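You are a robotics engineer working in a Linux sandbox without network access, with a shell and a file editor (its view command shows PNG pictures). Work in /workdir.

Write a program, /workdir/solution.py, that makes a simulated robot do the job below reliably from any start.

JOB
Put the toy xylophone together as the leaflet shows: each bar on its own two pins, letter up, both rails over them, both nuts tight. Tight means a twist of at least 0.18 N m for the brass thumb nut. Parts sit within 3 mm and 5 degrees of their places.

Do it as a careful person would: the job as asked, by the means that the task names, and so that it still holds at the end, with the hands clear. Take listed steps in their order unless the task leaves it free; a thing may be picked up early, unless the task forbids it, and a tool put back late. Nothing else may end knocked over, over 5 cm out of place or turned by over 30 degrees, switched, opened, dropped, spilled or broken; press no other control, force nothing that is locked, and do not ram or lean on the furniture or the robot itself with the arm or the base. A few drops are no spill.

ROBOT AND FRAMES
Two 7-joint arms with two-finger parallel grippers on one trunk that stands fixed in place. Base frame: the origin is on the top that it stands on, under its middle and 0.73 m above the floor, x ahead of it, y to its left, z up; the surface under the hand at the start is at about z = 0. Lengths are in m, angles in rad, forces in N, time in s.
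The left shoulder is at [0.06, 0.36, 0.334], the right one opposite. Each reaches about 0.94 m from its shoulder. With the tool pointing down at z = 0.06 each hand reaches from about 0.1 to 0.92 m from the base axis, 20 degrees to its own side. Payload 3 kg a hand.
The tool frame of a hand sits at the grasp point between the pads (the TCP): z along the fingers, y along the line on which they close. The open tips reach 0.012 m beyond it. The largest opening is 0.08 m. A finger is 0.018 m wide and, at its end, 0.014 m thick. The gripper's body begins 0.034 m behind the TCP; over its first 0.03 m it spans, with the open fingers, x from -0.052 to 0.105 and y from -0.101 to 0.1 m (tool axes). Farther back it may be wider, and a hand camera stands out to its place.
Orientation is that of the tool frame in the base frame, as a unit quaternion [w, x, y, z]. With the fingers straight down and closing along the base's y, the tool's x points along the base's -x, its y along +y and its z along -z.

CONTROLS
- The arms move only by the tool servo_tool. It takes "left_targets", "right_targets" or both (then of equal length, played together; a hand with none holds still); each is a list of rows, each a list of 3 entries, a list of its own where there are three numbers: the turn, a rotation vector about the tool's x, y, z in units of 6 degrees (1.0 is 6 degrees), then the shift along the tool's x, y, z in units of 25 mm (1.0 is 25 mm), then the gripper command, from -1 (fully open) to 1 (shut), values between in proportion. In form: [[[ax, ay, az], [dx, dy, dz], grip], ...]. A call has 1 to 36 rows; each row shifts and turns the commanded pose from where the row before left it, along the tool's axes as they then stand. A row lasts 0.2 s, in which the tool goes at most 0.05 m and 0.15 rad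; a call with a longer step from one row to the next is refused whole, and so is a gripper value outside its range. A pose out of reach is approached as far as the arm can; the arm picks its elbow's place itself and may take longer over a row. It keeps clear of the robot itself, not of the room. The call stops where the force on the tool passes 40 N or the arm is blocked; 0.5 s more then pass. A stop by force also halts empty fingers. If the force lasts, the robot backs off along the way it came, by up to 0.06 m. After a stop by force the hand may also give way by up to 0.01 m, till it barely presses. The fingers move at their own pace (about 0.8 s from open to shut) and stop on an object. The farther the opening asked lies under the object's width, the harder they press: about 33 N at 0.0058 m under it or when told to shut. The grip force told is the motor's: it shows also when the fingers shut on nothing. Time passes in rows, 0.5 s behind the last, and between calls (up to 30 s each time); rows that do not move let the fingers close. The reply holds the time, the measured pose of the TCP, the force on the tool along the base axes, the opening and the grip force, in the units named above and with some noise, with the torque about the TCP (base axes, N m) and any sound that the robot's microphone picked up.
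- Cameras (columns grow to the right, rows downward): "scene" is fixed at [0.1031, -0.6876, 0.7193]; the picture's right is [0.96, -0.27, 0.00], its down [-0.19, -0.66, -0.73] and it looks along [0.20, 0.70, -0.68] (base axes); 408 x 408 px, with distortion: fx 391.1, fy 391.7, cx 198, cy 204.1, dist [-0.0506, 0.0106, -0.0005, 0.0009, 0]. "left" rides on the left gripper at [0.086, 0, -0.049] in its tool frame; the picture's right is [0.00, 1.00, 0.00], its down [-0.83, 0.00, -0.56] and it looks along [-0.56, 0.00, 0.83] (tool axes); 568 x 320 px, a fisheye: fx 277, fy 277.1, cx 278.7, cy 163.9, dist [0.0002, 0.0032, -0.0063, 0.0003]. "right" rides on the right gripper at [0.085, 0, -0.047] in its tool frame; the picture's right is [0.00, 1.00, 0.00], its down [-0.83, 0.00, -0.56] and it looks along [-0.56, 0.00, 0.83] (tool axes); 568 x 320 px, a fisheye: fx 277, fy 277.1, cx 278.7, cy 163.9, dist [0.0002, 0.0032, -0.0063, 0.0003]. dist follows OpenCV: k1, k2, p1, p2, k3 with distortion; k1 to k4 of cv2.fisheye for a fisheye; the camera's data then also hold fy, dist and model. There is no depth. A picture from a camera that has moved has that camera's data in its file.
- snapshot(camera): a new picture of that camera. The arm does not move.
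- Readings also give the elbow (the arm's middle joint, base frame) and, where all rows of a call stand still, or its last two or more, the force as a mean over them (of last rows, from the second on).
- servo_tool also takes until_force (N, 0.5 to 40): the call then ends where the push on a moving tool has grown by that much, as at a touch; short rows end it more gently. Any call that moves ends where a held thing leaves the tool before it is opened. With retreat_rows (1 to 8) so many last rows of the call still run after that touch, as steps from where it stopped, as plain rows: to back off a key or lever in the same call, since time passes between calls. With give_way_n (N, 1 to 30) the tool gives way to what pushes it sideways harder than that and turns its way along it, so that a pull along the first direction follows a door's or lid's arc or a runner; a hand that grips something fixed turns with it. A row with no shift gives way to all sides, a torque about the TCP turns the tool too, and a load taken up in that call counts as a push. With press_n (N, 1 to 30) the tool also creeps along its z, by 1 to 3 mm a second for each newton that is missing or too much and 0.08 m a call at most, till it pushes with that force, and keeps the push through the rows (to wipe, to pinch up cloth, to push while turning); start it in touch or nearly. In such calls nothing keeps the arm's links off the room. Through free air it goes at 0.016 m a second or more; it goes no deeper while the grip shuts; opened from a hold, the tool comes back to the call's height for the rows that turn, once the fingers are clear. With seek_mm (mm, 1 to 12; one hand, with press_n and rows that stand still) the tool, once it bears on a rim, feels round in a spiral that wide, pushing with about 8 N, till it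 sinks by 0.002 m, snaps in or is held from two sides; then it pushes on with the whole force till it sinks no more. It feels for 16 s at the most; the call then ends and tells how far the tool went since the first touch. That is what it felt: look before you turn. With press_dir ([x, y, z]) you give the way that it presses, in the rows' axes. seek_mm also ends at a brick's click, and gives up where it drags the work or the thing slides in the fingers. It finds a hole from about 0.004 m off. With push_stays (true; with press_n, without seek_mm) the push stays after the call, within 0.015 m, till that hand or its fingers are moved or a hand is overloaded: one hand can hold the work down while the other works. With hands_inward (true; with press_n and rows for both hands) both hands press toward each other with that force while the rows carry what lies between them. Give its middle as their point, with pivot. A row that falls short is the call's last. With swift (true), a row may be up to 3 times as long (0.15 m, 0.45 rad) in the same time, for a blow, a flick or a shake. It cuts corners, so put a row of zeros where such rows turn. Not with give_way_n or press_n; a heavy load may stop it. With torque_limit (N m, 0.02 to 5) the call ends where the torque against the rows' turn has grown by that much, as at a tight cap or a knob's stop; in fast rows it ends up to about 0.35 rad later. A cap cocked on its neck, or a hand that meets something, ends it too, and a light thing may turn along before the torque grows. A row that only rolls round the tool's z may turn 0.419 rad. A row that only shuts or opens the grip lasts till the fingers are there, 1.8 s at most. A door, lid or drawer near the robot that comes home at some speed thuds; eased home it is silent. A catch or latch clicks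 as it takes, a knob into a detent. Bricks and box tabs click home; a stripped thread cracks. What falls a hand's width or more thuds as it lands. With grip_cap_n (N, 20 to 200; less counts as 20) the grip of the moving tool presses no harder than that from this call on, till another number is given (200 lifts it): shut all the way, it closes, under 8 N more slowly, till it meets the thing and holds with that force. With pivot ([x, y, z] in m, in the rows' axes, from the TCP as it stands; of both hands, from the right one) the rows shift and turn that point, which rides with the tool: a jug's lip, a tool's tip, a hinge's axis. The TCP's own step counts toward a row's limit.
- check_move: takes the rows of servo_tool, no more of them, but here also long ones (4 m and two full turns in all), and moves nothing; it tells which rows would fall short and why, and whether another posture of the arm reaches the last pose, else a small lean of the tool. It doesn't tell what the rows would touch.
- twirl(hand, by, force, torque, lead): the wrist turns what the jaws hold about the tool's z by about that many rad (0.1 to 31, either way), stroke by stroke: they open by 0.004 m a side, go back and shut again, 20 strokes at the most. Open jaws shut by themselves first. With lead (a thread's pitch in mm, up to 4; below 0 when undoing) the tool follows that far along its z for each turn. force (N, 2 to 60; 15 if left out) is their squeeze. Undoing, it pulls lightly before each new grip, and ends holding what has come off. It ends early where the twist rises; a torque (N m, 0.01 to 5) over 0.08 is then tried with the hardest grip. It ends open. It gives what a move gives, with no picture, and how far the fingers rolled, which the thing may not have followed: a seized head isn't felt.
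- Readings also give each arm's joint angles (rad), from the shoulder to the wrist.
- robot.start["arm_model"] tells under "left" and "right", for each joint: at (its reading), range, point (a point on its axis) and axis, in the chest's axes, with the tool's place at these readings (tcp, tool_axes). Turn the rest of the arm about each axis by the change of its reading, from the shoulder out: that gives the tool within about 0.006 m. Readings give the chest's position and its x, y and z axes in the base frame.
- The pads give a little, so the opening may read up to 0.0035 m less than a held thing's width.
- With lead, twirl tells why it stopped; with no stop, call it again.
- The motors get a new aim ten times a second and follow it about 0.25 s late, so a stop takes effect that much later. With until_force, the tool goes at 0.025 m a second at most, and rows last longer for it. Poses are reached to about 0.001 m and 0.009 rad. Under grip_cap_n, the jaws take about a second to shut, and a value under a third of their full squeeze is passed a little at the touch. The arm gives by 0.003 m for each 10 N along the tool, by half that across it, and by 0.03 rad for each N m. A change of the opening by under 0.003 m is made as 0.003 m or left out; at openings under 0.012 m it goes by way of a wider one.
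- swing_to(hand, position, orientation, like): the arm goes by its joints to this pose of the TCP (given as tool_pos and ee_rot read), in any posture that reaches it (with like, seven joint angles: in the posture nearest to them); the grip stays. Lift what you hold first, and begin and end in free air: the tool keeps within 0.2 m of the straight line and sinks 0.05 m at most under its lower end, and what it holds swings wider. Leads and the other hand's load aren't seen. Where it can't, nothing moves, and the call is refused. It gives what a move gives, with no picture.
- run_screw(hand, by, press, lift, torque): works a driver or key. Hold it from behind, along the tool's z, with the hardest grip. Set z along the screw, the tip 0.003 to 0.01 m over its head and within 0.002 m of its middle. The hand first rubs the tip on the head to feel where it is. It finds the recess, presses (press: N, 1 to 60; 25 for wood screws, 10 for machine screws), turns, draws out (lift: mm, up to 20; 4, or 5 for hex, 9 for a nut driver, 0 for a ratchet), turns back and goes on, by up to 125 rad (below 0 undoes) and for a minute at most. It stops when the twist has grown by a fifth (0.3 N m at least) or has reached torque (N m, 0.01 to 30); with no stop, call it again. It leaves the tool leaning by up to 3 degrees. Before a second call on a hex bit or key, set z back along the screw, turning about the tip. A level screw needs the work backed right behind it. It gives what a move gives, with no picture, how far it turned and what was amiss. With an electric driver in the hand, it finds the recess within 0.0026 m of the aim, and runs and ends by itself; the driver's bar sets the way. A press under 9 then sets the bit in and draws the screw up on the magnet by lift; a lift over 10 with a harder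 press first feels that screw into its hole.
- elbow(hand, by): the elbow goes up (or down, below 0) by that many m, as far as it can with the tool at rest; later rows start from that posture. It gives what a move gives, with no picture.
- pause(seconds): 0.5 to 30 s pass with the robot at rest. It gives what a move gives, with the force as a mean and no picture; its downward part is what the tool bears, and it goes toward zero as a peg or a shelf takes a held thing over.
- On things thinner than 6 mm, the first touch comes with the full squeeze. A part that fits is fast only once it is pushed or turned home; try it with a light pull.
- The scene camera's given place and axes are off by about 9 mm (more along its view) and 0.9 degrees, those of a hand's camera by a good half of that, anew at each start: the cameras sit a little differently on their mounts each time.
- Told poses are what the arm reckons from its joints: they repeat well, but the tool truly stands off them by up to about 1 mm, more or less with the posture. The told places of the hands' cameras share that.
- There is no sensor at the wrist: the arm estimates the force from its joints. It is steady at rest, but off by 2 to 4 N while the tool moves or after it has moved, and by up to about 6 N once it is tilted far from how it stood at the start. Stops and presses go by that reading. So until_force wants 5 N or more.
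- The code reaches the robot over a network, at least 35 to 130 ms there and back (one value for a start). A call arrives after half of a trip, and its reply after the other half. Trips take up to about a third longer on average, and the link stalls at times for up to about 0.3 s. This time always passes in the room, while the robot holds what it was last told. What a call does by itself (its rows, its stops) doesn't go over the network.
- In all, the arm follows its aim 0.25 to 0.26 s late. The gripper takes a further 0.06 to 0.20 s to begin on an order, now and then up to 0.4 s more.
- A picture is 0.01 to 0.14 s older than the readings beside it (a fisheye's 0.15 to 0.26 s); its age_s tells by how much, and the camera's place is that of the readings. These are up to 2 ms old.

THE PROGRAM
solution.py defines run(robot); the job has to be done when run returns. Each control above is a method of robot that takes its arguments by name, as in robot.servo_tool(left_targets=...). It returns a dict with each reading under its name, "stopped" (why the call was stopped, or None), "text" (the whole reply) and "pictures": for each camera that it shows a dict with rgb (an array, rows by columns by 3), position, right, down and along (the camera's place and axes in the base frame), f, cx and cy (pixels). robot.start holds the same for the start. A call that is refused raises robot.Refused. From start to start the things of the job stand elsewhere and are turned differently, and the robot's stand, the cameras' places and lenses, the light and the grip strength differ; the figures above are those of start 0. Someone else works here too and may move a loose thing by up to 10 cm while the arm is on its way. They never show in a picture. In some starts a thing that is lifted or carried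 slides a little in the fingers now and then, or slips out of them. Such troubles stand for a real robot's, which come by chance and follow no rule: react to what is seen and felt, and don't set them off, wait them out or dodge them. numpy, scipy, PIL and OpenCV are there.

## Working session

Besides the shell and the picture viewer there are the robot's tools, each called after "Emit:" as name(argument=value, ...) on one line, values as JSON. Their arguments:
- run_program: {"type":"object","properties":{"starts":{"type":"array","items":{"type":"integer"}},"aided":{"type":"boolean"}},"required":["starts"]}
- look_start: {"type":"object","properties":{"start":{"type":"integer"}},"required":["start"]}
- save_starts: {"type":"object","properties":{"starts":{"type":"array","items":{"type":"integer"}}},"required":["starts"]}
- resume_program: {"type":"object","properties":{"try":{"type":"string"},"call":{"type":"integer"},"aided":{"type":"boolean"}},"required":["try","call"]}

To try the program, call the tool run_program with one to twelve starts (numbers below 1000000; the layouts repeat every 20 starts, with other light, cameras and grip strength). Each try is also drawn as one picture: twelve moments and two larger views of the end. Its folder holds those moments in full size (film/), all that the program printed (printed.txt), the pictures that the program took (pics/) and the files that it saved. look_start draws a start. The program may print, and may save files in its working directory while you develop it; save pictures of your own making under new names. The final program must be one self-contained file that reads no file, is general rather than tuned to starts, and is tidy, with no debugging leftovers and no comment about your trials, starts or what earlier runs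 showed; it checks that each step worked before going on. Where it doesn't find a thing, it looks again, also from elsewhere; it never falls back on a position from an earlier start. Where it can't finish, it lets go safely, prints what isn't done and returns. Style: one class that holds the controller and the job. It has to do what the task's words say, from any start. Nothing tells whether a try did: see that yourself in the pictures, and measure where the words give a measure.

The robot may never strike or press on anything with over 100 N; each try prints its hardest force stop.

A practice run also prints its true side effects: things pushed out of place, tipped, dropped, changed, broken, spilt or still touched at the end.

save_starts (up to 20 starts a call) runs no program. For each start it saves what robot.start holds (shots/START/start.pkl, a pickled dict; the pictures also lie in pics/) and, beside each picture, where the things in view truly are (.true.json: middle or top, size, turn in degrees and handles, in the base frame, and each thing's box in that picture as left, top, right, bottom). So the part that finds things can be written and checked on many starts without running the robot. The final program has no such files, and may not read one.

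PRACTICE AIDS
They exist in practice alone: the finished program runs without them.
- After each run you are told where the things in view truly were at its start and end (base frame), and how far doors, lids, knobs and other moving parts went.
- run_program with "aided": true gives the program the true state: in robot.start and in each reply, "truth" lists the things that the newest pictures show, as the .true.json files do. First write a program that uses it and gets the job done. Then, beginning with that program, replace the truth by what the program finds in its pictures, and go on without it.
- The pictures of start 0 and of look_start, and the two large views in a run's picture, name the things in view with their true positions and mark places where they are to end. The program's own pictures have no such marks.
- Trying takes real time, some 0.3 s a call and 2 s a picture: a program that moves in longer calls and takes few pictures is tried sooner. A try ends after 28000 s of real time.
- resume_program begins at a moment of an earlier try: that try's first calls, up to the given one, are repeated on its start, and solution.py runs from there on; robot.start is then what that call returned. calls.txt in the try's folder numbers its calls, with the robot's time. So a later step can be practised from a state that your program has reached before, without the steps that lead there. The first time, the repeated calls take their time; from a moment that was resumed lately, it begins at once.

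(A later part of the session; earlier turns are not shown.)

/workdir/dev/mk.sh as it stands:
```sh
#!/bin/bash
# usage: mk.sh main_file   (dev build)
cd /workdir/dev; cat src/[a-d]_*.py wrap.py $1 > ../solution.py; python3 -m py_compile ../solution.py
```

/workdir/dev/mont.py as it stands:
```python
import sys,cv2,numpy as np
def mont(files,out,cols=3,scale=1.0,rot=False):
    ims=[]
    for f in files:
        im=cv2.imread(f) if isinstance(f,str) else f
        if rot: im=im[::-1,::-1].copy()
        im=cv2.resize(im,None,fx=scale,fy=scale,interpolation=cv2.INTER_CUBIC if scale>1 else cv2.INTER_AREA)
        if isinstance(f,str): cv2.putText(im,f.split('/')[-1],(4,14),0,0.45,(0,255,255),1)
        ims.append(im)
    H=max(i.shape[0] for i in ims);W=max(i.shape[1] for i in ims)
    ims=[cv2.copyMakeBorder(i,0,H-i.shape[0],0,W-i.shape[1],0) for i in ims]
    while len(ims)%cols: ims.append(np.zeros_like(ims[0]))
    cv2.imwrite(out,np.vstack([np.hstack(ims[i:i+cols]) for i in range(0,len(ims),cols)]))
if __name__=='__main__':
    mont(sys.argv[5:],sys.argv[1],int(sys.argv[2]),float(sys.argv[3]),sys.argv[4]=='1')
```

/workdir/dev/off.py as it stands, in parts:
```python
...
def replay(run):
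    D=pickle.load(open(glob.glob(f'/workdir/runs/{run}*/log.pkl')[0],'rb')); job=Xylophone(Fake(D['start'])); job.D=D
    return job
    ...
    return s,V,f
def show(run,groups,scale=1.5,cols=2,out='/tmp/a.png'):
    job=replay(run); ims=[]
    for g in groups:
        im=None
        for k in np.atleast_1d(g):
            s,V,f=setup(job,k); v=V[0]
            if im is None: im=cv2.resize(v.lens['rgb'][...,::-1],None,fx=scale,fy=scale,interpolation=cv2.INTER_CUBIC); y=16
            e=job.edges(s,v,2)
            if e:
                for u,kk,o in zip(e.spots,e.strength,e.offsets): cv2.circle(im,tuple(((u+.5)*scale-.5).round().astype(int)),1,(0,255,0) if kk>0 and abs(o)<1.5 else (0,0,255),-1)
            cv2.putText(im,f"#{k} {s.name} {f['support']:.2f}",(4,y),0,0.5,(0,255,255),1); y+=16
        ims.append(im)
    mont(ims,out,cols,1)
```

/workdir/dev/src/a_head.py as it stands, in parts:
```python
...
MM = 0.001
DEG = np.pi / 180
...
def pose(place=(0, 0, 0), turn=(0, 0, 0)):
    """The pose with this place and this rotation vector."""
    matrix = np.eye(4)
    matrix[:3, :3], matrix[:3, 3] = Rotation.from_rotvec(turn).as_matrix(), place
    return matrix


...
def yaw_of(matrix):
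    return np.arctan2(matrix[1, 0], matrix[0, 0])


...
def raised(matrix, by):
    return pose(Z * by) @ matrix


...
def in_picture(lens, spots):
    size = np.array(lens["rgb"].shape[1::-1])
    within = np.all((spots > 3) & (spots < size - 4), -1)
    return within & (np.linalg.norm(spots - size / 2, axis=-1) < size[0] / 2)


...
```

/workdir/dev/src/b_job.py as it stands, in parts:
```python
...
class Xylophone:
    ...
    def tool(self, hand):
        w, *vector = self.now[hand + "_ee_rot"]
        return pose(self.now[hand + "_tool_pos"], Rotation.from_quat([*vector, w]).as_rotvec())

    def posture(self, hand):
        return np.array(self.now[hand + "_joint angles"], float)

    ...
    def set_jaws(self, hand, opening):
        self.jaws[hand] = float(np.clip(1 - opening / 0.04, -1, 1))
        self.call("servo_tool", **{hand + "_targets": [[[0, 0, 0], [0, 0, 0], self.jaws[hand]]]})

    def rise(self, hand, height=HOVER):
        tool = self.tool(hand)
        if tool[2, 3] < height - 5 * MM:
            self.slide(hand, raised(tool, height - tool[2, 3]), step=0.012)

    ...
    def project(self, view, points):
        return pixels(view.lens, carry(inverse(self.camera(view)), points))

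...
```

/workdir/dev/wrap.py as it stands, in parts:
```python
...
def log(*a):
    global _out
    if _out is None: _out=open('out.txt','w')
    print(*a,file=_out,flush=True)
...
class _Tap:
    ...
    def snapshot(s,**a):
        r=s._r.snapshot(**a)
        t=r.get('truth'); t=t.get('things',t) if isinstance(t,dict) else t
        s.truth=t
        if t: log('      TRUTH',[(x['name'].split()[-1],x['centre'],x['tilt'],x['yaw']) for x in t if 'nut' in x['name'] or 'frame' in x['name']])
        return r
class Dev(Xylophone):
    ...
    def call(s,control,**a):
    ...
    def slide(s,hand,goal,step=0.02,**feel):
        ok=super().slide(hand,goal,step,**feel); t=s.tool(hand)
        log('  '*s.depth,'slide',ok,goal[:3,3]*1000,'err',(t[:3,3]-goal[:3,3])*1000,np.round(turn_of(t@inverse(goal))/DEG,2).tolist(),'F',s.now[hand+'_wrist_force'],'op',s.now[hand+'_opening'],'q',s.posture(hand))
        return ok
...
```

```bash
cd /workdir/dev; cat > m5.py <<'E'
RESUME='013_start8'
def state(job,hand,tag,pic=True):
    job.call('pause',seconds=0.8); t=job.tool(hand)
    if pic: job.robot._r_truth=job.robot._r.snapshot(camera=hand)['truth']
    tr=job.robot._r_truth; tr=tr.get('things',tr) if isinstance(tr,dict) else tr
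    job.c=[x for x in tr if 'nut' in x['name'] and x['centre'][2]>0.05][0]; f=[x for x in tr if 'frame' in x['name']][0]
    log(f'{tag:12}',t[:3,3]*1000,'yaw',round(yaw_of(t)/DEG,2),'F',job.now[hand+'_wrist_force'],'Tz',job.now[hand+'_wrist_torque'][2],job.now[hand+'_opening'],job.now[hand+'_grasp_force'],'q7',job.posture(hand)[6],*(['nut',job.c['yaw'],'frame',f['yaw']] if pic else []))
def roll(job,hand,deg,n=1,**feel):
    job.call('servo_tool',**{hand+'_targets':[[[0,0,deg/6/n],[0,0,0],job.jaws[hand]]]*n},**feel)
def main(job):
    hand='left'; job.set_jaws(hand,0.036); state(job,hand,'open'); t0=job.tool(hand)
    for z in (79,76,73,71):
        for deg,n in ((24,12),(40,2)):
            t=t0.copy(); t[:3,3]=[*job.c['centre'][:2],z*MM]; job.slide(hand,t,step=0.002); roll(job,hand,5)
            job.set_jaws(hand,0); state(job,hand,f'shut {z}',0)
            roll(job,hand,deg,n); log('    at once Tz',job.now[hand+'_wrist_torque'][2]); state(job,hand,f'rolled {deg}',0)
            job.set_jaws(hand,0.036); state(job,hand,'open')
    job.rise(hand)
    for lim in (0.05,0.1,0.15,0.2):
        for n in (30,30,8):
            roll(job,hand,-60,4); y=yaw_of(job.tool(hand)); roll(job,hand,60,n,torque_limit=lim); log('free',lim,n,(y-yaw_of(job.tool(hand)))/DEG)
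            job.slide(hand,raised(t0,0.035))
E
./mk.sh m5.py
```

```text
(no output)
```

Emit:
resume_program(try="013_start8", call=513, aided=true)

```text
start 8: the program ran to its end; ended at 997 s after 112 calls; force stops 0; side effects: none; picture: runs/017_start8/film.png
truly, at the start (base frame, m): xylophone frame middle [0.275, 0.002, 0.035], turned -93.0 degrees; blue tone bar middle [0.292, 0.225, 0.021], turned -90.0 degrees; red tone bar middle [0.292, 0.275, 0.021], turned -90.0 degrees; pink tone bar middle [0.292, 0.325, 0.021], turned -90.0 degrees; yellow tone bar middle [0.292, 0.375, 0.021], turned -90.0 degrees; keeper rail middle [0.35, 0.425, 0.021], turned 0.0 degrees; green tone bar middle [0.293, -0.222, 0.021], turned -91.0 degrees; purple tone bar middle [0.291, -0.272, 0.021], turned -91.0 degrees; orange tone bar middle [0.29, -0.322, 0.021], turned -91.0 degrees; teal tone bar middle [0.289, -0.372, 0.021], turned -91.0 degrees; keeper rail middle [0.345, -0.423, 0.021], turned -1.0 degrees; brass thumb nut middle [0.479, 0.311, 0.017], turned -45.0 degrees; brass thumb nut middle [0.504, -0.244, 0.011], turned 160.0 degrees; xylophone leaflet middle [0.604, 0.001, 0.133], turned -90.0 degrees; pale parts board middle [0.343, -0.323, 0.01], turned -91.0 degrees
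truly, at the end (base frame, m): xylophone frame middle [0.277, -0.003, 0.035], turned -109.0 degrees; blue tone bar middle [0.261, -0.054, 0.036], turned -109.0 degrees; red tone bar middle [0.315, 0.11, 0.036], turned -108.0 degrees; pink tone bar middle [0.24, -0.117, 0.036], turned -108.0 degrees; yellow tone bar middle [0.294, 0.047, 0.036], turned -108.0 degrees; keeper rail middle [0.244, 0.007, 0.052], turned -105.0 degrees; green tone bar middle [0.295, -0.208, 0.021], turned -90.0 degrees; purple tone bar middle [0.25, -0.086, 0.036], turned -109.0 degrees; orange tone bar middle [0.306, 0.079, 0.036], turned -108.0 degrees; teal tone bar middle [0.271, -0.023, 0.036], turned -109.0 degrees; keeper rail middle [0.31, -0.015, 0.053], turned -112.0 degrees; brass thumb nut middle [0.244, 0.008, 0.066], turned -148.0 degrees; brass thumb nut middle [0.504, -0.244, 0.011], turned 160.0 degrees; dark parts board middle [0.345, 0.325, 0.01], turned -90.0 degrees; xylophone leaflet middle [0.604, 0.001, 0.133], turned -90.0 degrees; pale parts board middle [0.343, -0.323, 0.01], turned -91.0 degrees
done: [] t 997.2 calls 103 pics 0 cpu 1
```

```bash
cd /workdir/dev; grep -v "NOTE\|slide" ../runs/017_start8/out.txt | cut -c1-170
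```

```text
open         [243.4   7.1  79.8] yaw 63.75 F [0.0, -1.7, -1.3] Tz -0.05 0.0358 0.1 q7 -1.613 nut -130.0 frame -104.0
shut 79      [241.7   6.3  78.8] yaw 58.82 F [-1.2, -1.8, 0.0] Tz -0.11 0.0252 22.3 q7 -1.693
    at once Tz -0.05
rolled 24    [242.1   6.7  78.9] yaw 34.81 F [0.8, -0.6, -0.2] Tz -0.09 0.025 21.6 q7 -2.047
open         [242.1   6.7  78.8] yaw 34.81 F [-0.1, -1.3, -0.4] Tz -0.05 0.0362 0.0 q7 -2.047 nut -137.0 frame -104.0
shut 79      [242.3   6.8  79.3] yaw 58.98 F [-0.6, -0.4, 1.0] Tz -0.18 0.0248 22.0 q7 -1.684
    at once Tz 0.11
rolled 40    [242.7   7.6  78.5] yaw 18.91 F [-0.6, 0.5, 0.0] Tz 0.03 0.0248 22.2 q7 -2.278
open         [242.9   6.9  78.8] yaw 18.91 F [0.6, -1.9, -1.5] Tz -0.04 0.0358 0.0 q7 -2.278 nut -143.0 frame -106.0
shut 76      [243.8   8.1  75.9] yaw 58.82 F [-0.2, -1.8, -0.7] Tz -0.11 0.0252 22.1 q7 -1.702
    at once Tz 0.08
rolled 24    [244.1   8.3  75.8] yaw 35.17 F [-1.9, -2.7, 0.4] Tz 0.01 0.0256 21.8 q7 -2.056
open         [244.    8.3  75.8] yaw 34.71 F [-1.3, -2.1, 0.2] Tz -0.04 0.0365 0.0 q7 -2.054 nut -145.0 frame -106.0
shut 76      [244.2   8.5  75.1] yaw 58.66 F [-1.9, -2.4, 0.7] Tz 0.0 0.0254 22.3 q7 -1.712
    at once Tz -0.13
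rolled 40    [243.7   8.4  75.1] yaw 18.66 F [-0.1, -1.7, 0.6] Tz -0.07 0.0248 21.8 q7 -2.307
open         [243.7   8.4  75.1] yaw 18.66 F [0.3, -1.4, 0.7] Tz -0.13 0.0358 0.0 q7 -2.307 nut -146.0 frame -107.0
shut 73      [244.2   7.6  73.2] yaw 58.67 F [-0.6, -0.1, 0.4] Tz -0.14 0.0256 21.8 q7 -1.712
    at once Tz -0.11
rolled 24    [244.4   7.8  72.9] yaw 35.06 F [-1.5, -1.5, 0.6] Tz -0.09 0.0256 22.3 q7 -2.075
open         [244.4   7.9  73. ] yaw 34.92 F [-0.7, -2.1, -1.1] Tz -0.23 0.0356 0.1 q7 -2.077 nut -147.0 frame -108.0
shut 73      [245.    7.3  73.5] yaw 58.67 F [-0.7, -0.6, 0.4] Tz -0.35 0.0256 22.1 q7 -1.714
    at once Tz -0.18
rolled 40    [245.4   7.6  73.2] yaw 18.54 F [-2.8, -3.4, 0.1] Tz -0.23 0.0248 22.4 q7 -2.318
open         [245.3   7.7  73. ] yaw 18.55 F [-1.1, -2.1, -0.3] Tz -0.21 0.0358 0.0 q7 -2.33 nut -147.0 frame -108.0
shut 71      [245.1   7.9  71.7] yaw 58.98 F [2.0, -2.8, 1.0] Tz -0.08 0.0256 22.1 q7 -1.716
    at once Tz 0.3
rolled 24    [244.6   8.2  71.7] yaw 35.03 F [0.5, -1.7, 2.5] Tz 0.23 0.0256 21.5 q7 -2.072
open         [244.4   8.5  71.7] yaw 35.04 F [0.1, -1.1, 0.7] Tz 0.1 0.0355 0.0 q7 -2.073 nut -148.0 frame -108.0
shut 71      [244.5   8.1  71.1] yaw 58.66 F [-2.3, 0.5, 0.7] Tz 0.0 0.0256 22.2 q7 -1.726
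    at once Tz 0.07
rolled 40    [244.7   8.2  70.8] yaw 18.54 F [0.6, -2.4, -1.1] Tz 0.01 0.0248 22.5 q7 -2.33
open         [244.    7.8  71.2] yaw 18.54 F [1.1, -3.7, 1.2] Tz 0.1 0.0358 0.1 q7 -2.327 nut -148.0 frame -109.0
 STOP servo_tool stopped in row 5 (left hand): the torque grew by the amount asked; the commanded pose is now the measured one
free 0.05 30 6.856861594767006
 STOP servo_tool stopped in row 8 (left hand): the torque grew by the amount asked; the commanded pose is now the measured one
free 0.05 30 15.094499903969039
 STOP servo_tool stopped in row 2 (left hand): the torque grew by the amount asked; the commanded pose is now the measured one
free 0.05 8 12.040977289846312
 STOP servo_tool stopped in row 12 (left hand): the torque grew by the amount asked; the commanded pose is now the measured one
free 0.1 30 20.248115258319906
 STOP servo_tool stopped in row 3 (left hand): the torque grew by the amount asked; the commanded pose is now the measured one
free 0.1 30 5.029902109075175
free 0.1 8 60.34382428142836
free 0.15 30 59.876540090541624
free 0.15 30 60.28372921336269
free 0.15 8 60.37532125534384
free 0.2 30 60.13473830655398
free 0.2 30 60.27797948459846
free 0.2 8 60.54437521291635
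```

```bash
cd /workdir/dev; python3 - <<'E'
s=open('m5.py').read()
s=s[:s.index('def main')]+'''def main(job):
    hand='left'; job.set_jaws(hand,0.036); state(job,hand,'open'); t0=job.tool(hand)
    def centre(z=75):
        job.set_jaws(hand,0.036); state(job,hand,'open'); t=t0.copy(); t[:3,3]=[*job.c['centre'][:2],z*MM]; job.slide(hand,t,step=0.002); roll(job,hand,5); job.set_jaws(hand,0)
    def series(n):
        v=[]
        for k in range(n): job.call('pause',seconds=0.5); v.append(job.now[hand+'_wrist_torque'][2])
        return v
    for n in (30,8):
        for lim in (0.15,0.2,0.25,0.3,0.35):
            centre(); y=yaw_of(job.tool(hand)); roll(job,hand,60,n,torque_limit=lim); log('slip',lim,n,round((y-yaw_of(job.tool(hand)))/DEG),bool(job.now['stopped']))
    for deg in (6,12,18,24,30):
        centre(); a=series(3); roll(job,hand,deg,deg//2); b=series(8); op=job.now[hand+'_opening']; job.set_jaws(hand,0.036); log('series',deg,op,a,b,series(6))
    for k in range(2):
        centre(); job.call('twirl',hand=hand,by=1.0,torque=0.3); log('TWIRL',job.now['text'][:0],job.now['time']); job.jaws[hand]=0.1; state(job,hand,'after')
'''
open('m5.py','w').write(s)
E
./mk.sh m5.py
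```

```text
(no output)
```

Emit:
resume_program(try="013_start8", call=513, aided=true)

```text
start 8: the program ran to its end; ended at 1068 s after 216 calls; force stops 0; side effects: none; picture: runs/018_start8/film.png
truly, at the start (base frame, m): xylophone frame middle [0.275, 0.002, 0.035], turned -93.0 degrees; blue tone bar middle [0.292, 0.225, 0.021], turned -90.0 degrees; red tone bar middle [0.292, 0.275, 0.021], turned -90.0 degrees; pink tone bar middle [0.292, 0.325, 0.021], turned -90.0 degrees; yellow tone bar middle [0.292, 0.375, 0.021], turned -90.0 degrees; keeper rail middle [0.35, 0.425, 0.021], turned 0.0 degrees; green tone bar middle [0.293, -0.222, 0.021], turned -91.0 degrees; purple tone bar middle [0.291, -0.272, 0.021], turned -91.0 degrees; orange tone bar middle [0.29, -0.322, 0.021], turned -91.0 degrees; teal tone bar middle [0.289, -0.372, 0.021], turned -91.0 degrees; keeper rail middle [0.345, -0.423, 0.021], turned -1.0 degrees; brass thumb nut middle [0.479, 0.311, 0.017], turned -45.0 degrees; brass thumb nut middle [0.504, -0.244, 0.011], turned 160.0 degrees; xylophone leaflet middle [0.604, 0.001, 0.133], turned -90.0 degrees; pale parts board middle [0.343, -0.323, 0.01], turned -91.0 degrees
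truly, at the end (base frame, m): xylophone frame middle [0.263, -0.021, 0.035], turned -151.0 degrees; blue tone bar middle [0.216, -0.048, 0.036], turned -152.0 degrees; red tone bar middle [0.367, 0.038, 0.036], turned -151.0 degrees; pink tone bar middle [0.158, -0.08, 0.036], turned -151.0 degrees; yellow tone bar middle [0.309, 0.004, 0.036], turned -151.0 degrees; keeper rail middle [0.245, 0.009, 0.052], turned -147.0 degrees; green tone bar middle [0.295, -0.208, 0.021], turned -90.0 degrees; purple tone bar middle [0.187, -0.064, 0.036], turned -151.0 degrees; orange tone bar middle [0.339, 0.021, 0.036], turned -151.0 degrees; teal tone bar middle [0.244, -0.031, 0.036], turned -151.0 degrees; keeper rail middle [0.279, -0.052, 0.053], turned -154.0 degrees; brass thumb nut middle [0.246, 0.009, 0.066], turned 169.0 degrees; brass thumb nut middle [0.504, -0.244, 0.011], turned 160.0 degrees; dark parts board middle [0.345, 0.325, 0.01], turned -90.0 degrees; xylophone leaflet middle [0.604, 0.001, 0.133], turned -90.0 degrees; pale parts board middle [0.343, -0.323, 0.01], turned -91.0 degrees
done: [] t 1068.0 calls 196 pics 0 cpu 1
```

```bash
cd /workdir/dev; grep -v "slide\|STOP servo" ../runs/018_start8/out.txt | sed 's/^open.*nut/   nut/' | cut -c1-220
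```

```text
   nut -130.0 frame -104.0
   nut -130.0 frame -104.0
slip 0.15 30 1 True
   nut -133.0 frame -104.0
slip 0.2 30 7 True
   nut -140.0 frame -104.0
slip 0.25 30 5 True
   nut -140.0 frame -104.0
slip 0.3 30 11 True
   nut -145.0 frame -109.0
slip 0.35 30 11 True
   nut -145.0 frame -109.0
slip 0.15 8 12 True
   nut -146.0 frame -109.0
slip 0.2 8 11 True
   nut -146.0 frame -109.0
slip 0.25 8 13 True
   nut -147.0 frame -110.0
slip 0.3 8 14 True
   nut -148.0 frame -111.0
slip 0.35 8 46 True
   nut -150.0 frame -112.0
series 6 0.0254 [-0.14, -0.14, -0.14] [-0.13, -0.14, -0.16, -0.14, -0.16, -0.19, -0.16, -0.18] [-0.19, -0.18, -0.18, -0.18, -0.18, -0.18]
   nut -150.0 frame -112.0
series 12 0.0248 [-0.21, -0.21, -0.2] [-0.03, -0.05, -0.07, -0.07, -0.05, -0.05, -0.07, -0.06] [-0.15, -0.16, -0.15, -0.15, -0.16, -0.16]
   nut -150.0 frame -112.0
series 18 0.0248 [-0.03, -0.03, -0.05] [0.06, 0.03, 0.04, 0.05, 0.07, 0.04, 0.04, 0.03] [-0.05, -0.05, -0.05, -0.05, -0.05, -0.05]
   nut -151.0 frame -113.0
series 24 0.0254 [-0.1, -0.13, -0.08] [-0.09, -0.12, -0.13, -0.14, -0.1, -0.14, -0.09, -0.12] [-0.22, -0.22, -0.22, -0.22, -0.22, -0.22]
   nut -152.0 frame -113.0
series 30 0.0254 [-0.13, -0.1, -0.11] [0.07, 0.06, 0.06, 0.0, -0.02, 0.06, -0.01, -0.05] [-0.04, -0.04, -0.05, -0.04, -0.04, -0.04]
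   nut -156.0 frame -116.0
 NOTE fingers rolled 0.995
 NOTE strokes 1
TWIRL  1051.3
after        [246.1   8.3  75.1] yaw 1.61 F [-0.3, -1.5, -1.8] Tz -0.03 0.0392 0.2 q7 -2.559 nut -156.0 frame -116.0
   nut -156.0 frame -116.0
 NOTE fingers rolled 0.995
 NOTE strokes 1
TWIRL  1066.7
after        [246.2   9.3  76.4] yaw 1.61 F [-0.7, -1.5, -1.9] Tz 0.07 0.04 0.0 q7 -2.548 nut 169.0 frame -151.0
```

```bash
cd /workdir/dev; python3 - <<'E'
s=open('m5.py').read()
s=s[:s.index('    for n in (30,8)')]+'''    def F(n=4):
        v=[]
        for k in range(n): job.call('pause',seconds=0.6); v.append(job.now[hand+'_wrist_force']+job.now[hand+'_wrist_torque'])
        return np.mean(v,0).round(2)
    centre(); roll(job,hand,-50,10); job.set_jaws(hand,0.036); state(job,hand,'undone')
    for force in (2,2,5,8,12,16,22,40):
        job.set_jaws(hand,0.036); t=t0.copy(); t[:3,3]=[*job.c['centre'][:2],0.075]; job.slide(hand,t,step=0.002)
        job.call('twirl',hand=hand,by=0.9,force=force); job.jaws[hand]=0.1; state(job,hand,f'after {force}')
    for d in ([0,0,0.004],[0,0,0.008],[0,0.008,0],[0,-0.008,0],[0,0.008,0],[0,-0.008,0]):
        centre(); job.slide(hand,pose(d)@job.tool(hand),step=0.002); a=F(); job.set_jaws(hand,0.036); b=F(); log('moved',d,(a-b).tolist())
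    centre()
    for k in range(7):
        job.slide(hand,raised(job.tool(hand),-0.001)); log('down',job.tool(hand)[2,3],F(2).tolist())
'''
open('m5.py','w').write(s)
E
./mk.sh m5.py
```

```text
(no output)
```

Emit:
resume_program(try="013_start8", call=513, aided=true)

```text
start 8: the program ran to its end; ended at 1146 s after 176 calls; force stops 2, the hardest at 40 N; side effects: xylo nut1 is still touched; picture: runs/019_start8/film.png
truly, at the start (base frame, m): xylophone frame middle [0.275, 0.002, 0.035], turned -93.0 degrees; blue tone bar middle [0.292, 0.225, 0.021], turned -90.0 degrees; red tone bar middle [0.292, 0.275, 0.021], turned -90.0 degrees; pink tone bar middle [0.292, 0.325, 0.021], turned -90.0 degrees; yellow tone bar middle [0.292, 0.375, 0.021], turned -90.0 degrees; keeper rail middle [0.35, 0.425, 0.021], turned 0.0 degrees; green tone bar middle [0.293, -0.222, 0.021], turned -91.0 degrees; purple tone bar middle [0.291, -0.272, 0.021], turned -91.0 degrees; orange tone bar middle [0.29, -0.322, 0.021], turned -91.0 degrees; teal tone bar middle [0.289, -0.372, 0.021], turned -91.0 degrees; keeper rail middle [0.345, -0.423, 0.021], turned -1.0 degrees; brass thumb nut middle [0.479, 0.311, 0.017], turned -45.0 degrees; brass thumb nut middle [0.504, -0.244, 0.011], turned 160.0 degrees; xylophone leaflet middle [0.604, 0.001, 0.133], turned -90.0 degrees; pale parts board middle [0.343, -0.323, 0.01], turned -91.0 degrees
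truly, at the end (base frame, m): xylophone frame middle [0.256, -0.012, 0.035], turned -153.0 degrees; blue tone bar middle [0.209, -0.037, 0.036], turned -154.0 degrees; red tone bar middle [0.363, 0.042, 0.036], turned -153.0 degrees; pink tone bar middle [0.15, -0.066, 0.036], turned -153.0 degrees; yellow tone bar middle [0.304, 0.011, 0.036], turned -153.0 degrees; keeper rail middle [0.24, 0.019, 0.052], turned -150.0 degrees; green tone bar middle [0.295, -0.208, 0.021], turned -90.0 degrees; purple tone bar middle [0.179, -0.052, 0.036], turned -153.0 degrees; orange tone bar middle [0.334, 0.027, 0.036], turned -153.0 degrees; teal tone bar middle [0.238, -0.022, 0.036], turned -153.0 degrees; keeper rail middle [0.272, -0.043, 0.053], turned -156.0 degrees; brass thumb nut middle [0.241, 0.019, 0.066], turned 164.0 degrees; brass thumb nut middle [0.504, -0.244, 0.011], turned 160.0 degrees; dark parts board middle [0.345, 0.325, 0.01], turned -90.0 degrees; xylophone leaflet middle [0.604, 0.001, 0.133], turned -90.0 degrees; pale parts board middle [0.343, -0.323, 0.01], turned -91.0 degrees
done: [] t 1145.6 calls 158 pics 0 cpu 1
```

```bash
cd /workdir/dev; grep -v "slide\|STOP servo" ../runs/019_start8/out.txt | sed 's/^open.*nut/   nut/' | python3 -c "
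import sys,re
for l in sys.stdin: print(re.sub(r'(\d\.\d\d\d\d)\d+',r'\1',l.rstrip())[:200])"
```

```text
   nut -130.0 frame -104.0
   nut -130.0 frame -104.0
undone       [242.    6.7  75.3] yaw 108.79 F [-0.2, -2.4, 0.5] Tz -0.23 0.0358 0.0 q7 -0.927 nut -86.0 frame -103.0
 NOTE fingers rolled 0.908
 NOTE strokes 1
after 2      [242.1   8.9  74.6] yaw 12.31 F [-0.8, -2.3, -0.1] Tz -0.17 0.0403 0.1 q7 -2.402 nut -130.0 frame -104.0
 NOTE fingers rolled 0.908
 NOTE strokes 3
after 2      [239.9   8.7  74.4] yaw 14.01 F [0.5, -2.9, 0.2] Tz -0.33 0.0394 0.0 q7 -2.337 nut -159.0 frame -118.0
 NOTE fingers rolled 0.908
 NOTE strokes 4
after 5      [240.2   9.2  76.6] yaw 20.63 F [0.2, -1.4, 0.6] Tz -0.04 0.0389 0.1 q7 -2.251 nut -174.0 frame -133.0
 NOTE fingers rolled 0.908
 NOTE strokes 3
after 8      [241.1   8.8  74.7] yaw 25.09 F [0.2, -1.6, 2.0] Tz -0.1 0.0396 0.0 q7 -2.199 nut 174.0 frame -144.0
 NOTE fingers rolled 0.908
 NOTE strokes 3
after 12     [241.8   9.2  74. ] yaw 20.05 F [-2.0, -0.5, -0.7] Tz -0.19 0.0396 0.0 q7 -2.278 nut 169.0 frame -149.0
 NOTE fingers rolled 0.908
 NOTE strokes 3
after 16     [242.   10.4  75.1] yaw 13.79 F [1.8, -0.9, -0.4] Tz -0.09 0.0394 0.1 q7 -2.356 nut 167.0 frame -151.0
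 STOP twirl it turns too hard, or the strokes slip, at about 0.35 N m
 NOTE fingers rolled 0.122
 NOTE strokes 2
after 22     [240.2   9.4  75.2] yaw 57.23 F [-0.2, -0.7, -1.7] Tz -0.05 0.0389 0.0 q7 -1.709 nut 164.0 frame -153.0
 STOP twirl it turns too hard, or the strokes slip, at about 0.37 N m
 NOTE fingers rolled 0.262
 NOTE strokes 2
after 40     [240.4   9.6  75.1] yaw 49.04 F [1.4, -2.5, -0.9] Tz -0.12 0.0394 0.1 q7 -1.826 nut 164.0 frame -153.0
   nut 164.0 frame -153.0
moved [0, 0, 0.004] [-1.03, 0.5, -5.6000, 0.1100, -0.19, -0.09]
   nut 164.0 frame -153.0
moved [0, 0, 0.008] [-0.3500, -1.55, -4.07, 0.26, 0.06, -0.06]
   nut 164.0 frame -153.0
moved [0, 0.008, 0] [0.6599, -0.27, 0.4300, 0.07, 0.15, 0.0499]
   nut 164.0 frame -153.0
moved [0, -0.008, 0] [-0.8, 0.6500, 1.52, 0.12, 0.1500, 0.0100]
   nut 164.0 frame -153.0
moved [0, 0.008, 0] [4.3000, -0.77, 1.8, -0.18, 0.43, 0.01]
   nut 164.0 frame -153.0
moved [0, -0.008, 0] [-0.25, 0.62, 1.92, 0.05, 0.0100, -0.0200]
   nut 164.0 frame -153.0
down 0.0749 [-2.25, 2.3, 2.35, 0.22, -0.05, -0.02]
down 0.0749 [-1.75, 2.65, 6.2, 0.29, 0.03, 0.0]
down 0.0749 [-3.15, 3.75, 10.15, 0.26, 0.0, 0.0]
down 0.0749 [-3.0, 4.8, 14.45, 0.2, -0.1, 0.02]
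down 0.0748 [-2.5, 4.25, 13.45, 0.19, -0.14, 0.05]
down 0.0748 [-2.95, 6.05, 20.2, 0.22, -0.18, 0.01]
down 0.0747 [-4.15, 6.6, 23.55, 0.16, -0.32, 0.03]
```

```bash
cd /workdir/dev; grep -B2 -A2 "40 N" ../runs/019_start8/out.txt | cut -c1-200 | head; cat > t10.py <<'E'
from off import *
job=replay('013_start11'); job.mount=job.D['mount']; V=job.D['views']; ims=[]
for v in V:
    u=job.project(v,np.array([[0.05,0,0.09],[0,0,0.09]]))
    if in_picture(v.lens,u).all() and len(ims)<6 and v.id in (1,2,3,4,5,6,7,8,56,57,58,50):
        im=v.lens['rgb'][...,::-1].copy()
        for z,c in ((0.09,(0,255,0)),(0.11,(0,0,255))):
            for p in job.project(v,np.array([[0.075,0.028,z],[0.075,-0.028,z],[0,0.028,z],[0,-0.028,z]])): cv2.circle(im,tuple(p.astype(int)),2,c,-1)
        cv2.putText(im,str(v.id),(5,20),0,0.6,(0,255,255),1); ims.append(im)
mont(ims,'/tmp/a.png',2,1)
E
python3 t10.py
```

```text
open         [240.4  17.5  74.2] yaw 58.57 F [1.0, -2.4, -0.2] Tz -0.25 0.036 0.0 q7 -1.709 nut 164.0 frame -153.0
 slide True [241.  18.  75.] err [-0.1 -0.5  0.3] [-0.3, -0.18, 0.25] F [-1.7, -1.5, -1.8] op 0.036 q [-0.8 -0.4  2.1  2.7  1.   0.4 -1.6]
 STOP servo_tool stopped in row 4 (left hand): the force on the tool passed its limit at 40 N (the readings are from after the 
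 slide False [240.8   9.8  75.2] err [-0.7  4.4 -0.2] [0.24, 0.27, 0.0] F [0.1, -0.3, -0.6] op 0.0248 q [-0.8 -0.4  2.1  2.7  1.   0.4 -1.7]
moved [0, -0.008, 0] [-0.8, 0.6500000000000001, 1.52, 0.12, 0.15000000000000002, 0.010000000000000009]
--
open         [240.6  21.4  74.6] yaw 58.82 F [-1.1, -2.4, -2.0] Tz 0.01 0.036 0.1 q7 -1.714 nut 164.0 frame -153.0
 slide True [241.  22.  75.] err [0.  0.6 0.3] [-0.17, -0.38, -0.25] F [1.3, -1.0, 0.3] op 0.036 q [-0.8 -0.4  2.1  2.7  1.   0.4 -1.6]
 STOP servo_tool stopped in row 4 (left hand): the force on the tool passed its limit at 40 N (the readings are from after the 
 slide False [241.2  14.4  75.2] err [-1.3  5.2 -0.3] [0.24, 0.27, 0.16] F [-2.2, 0.7, -0.6] op 0.0248 q [-0.8 -0.4  2.1  2.7  0.9  0.4 -1.7]
```

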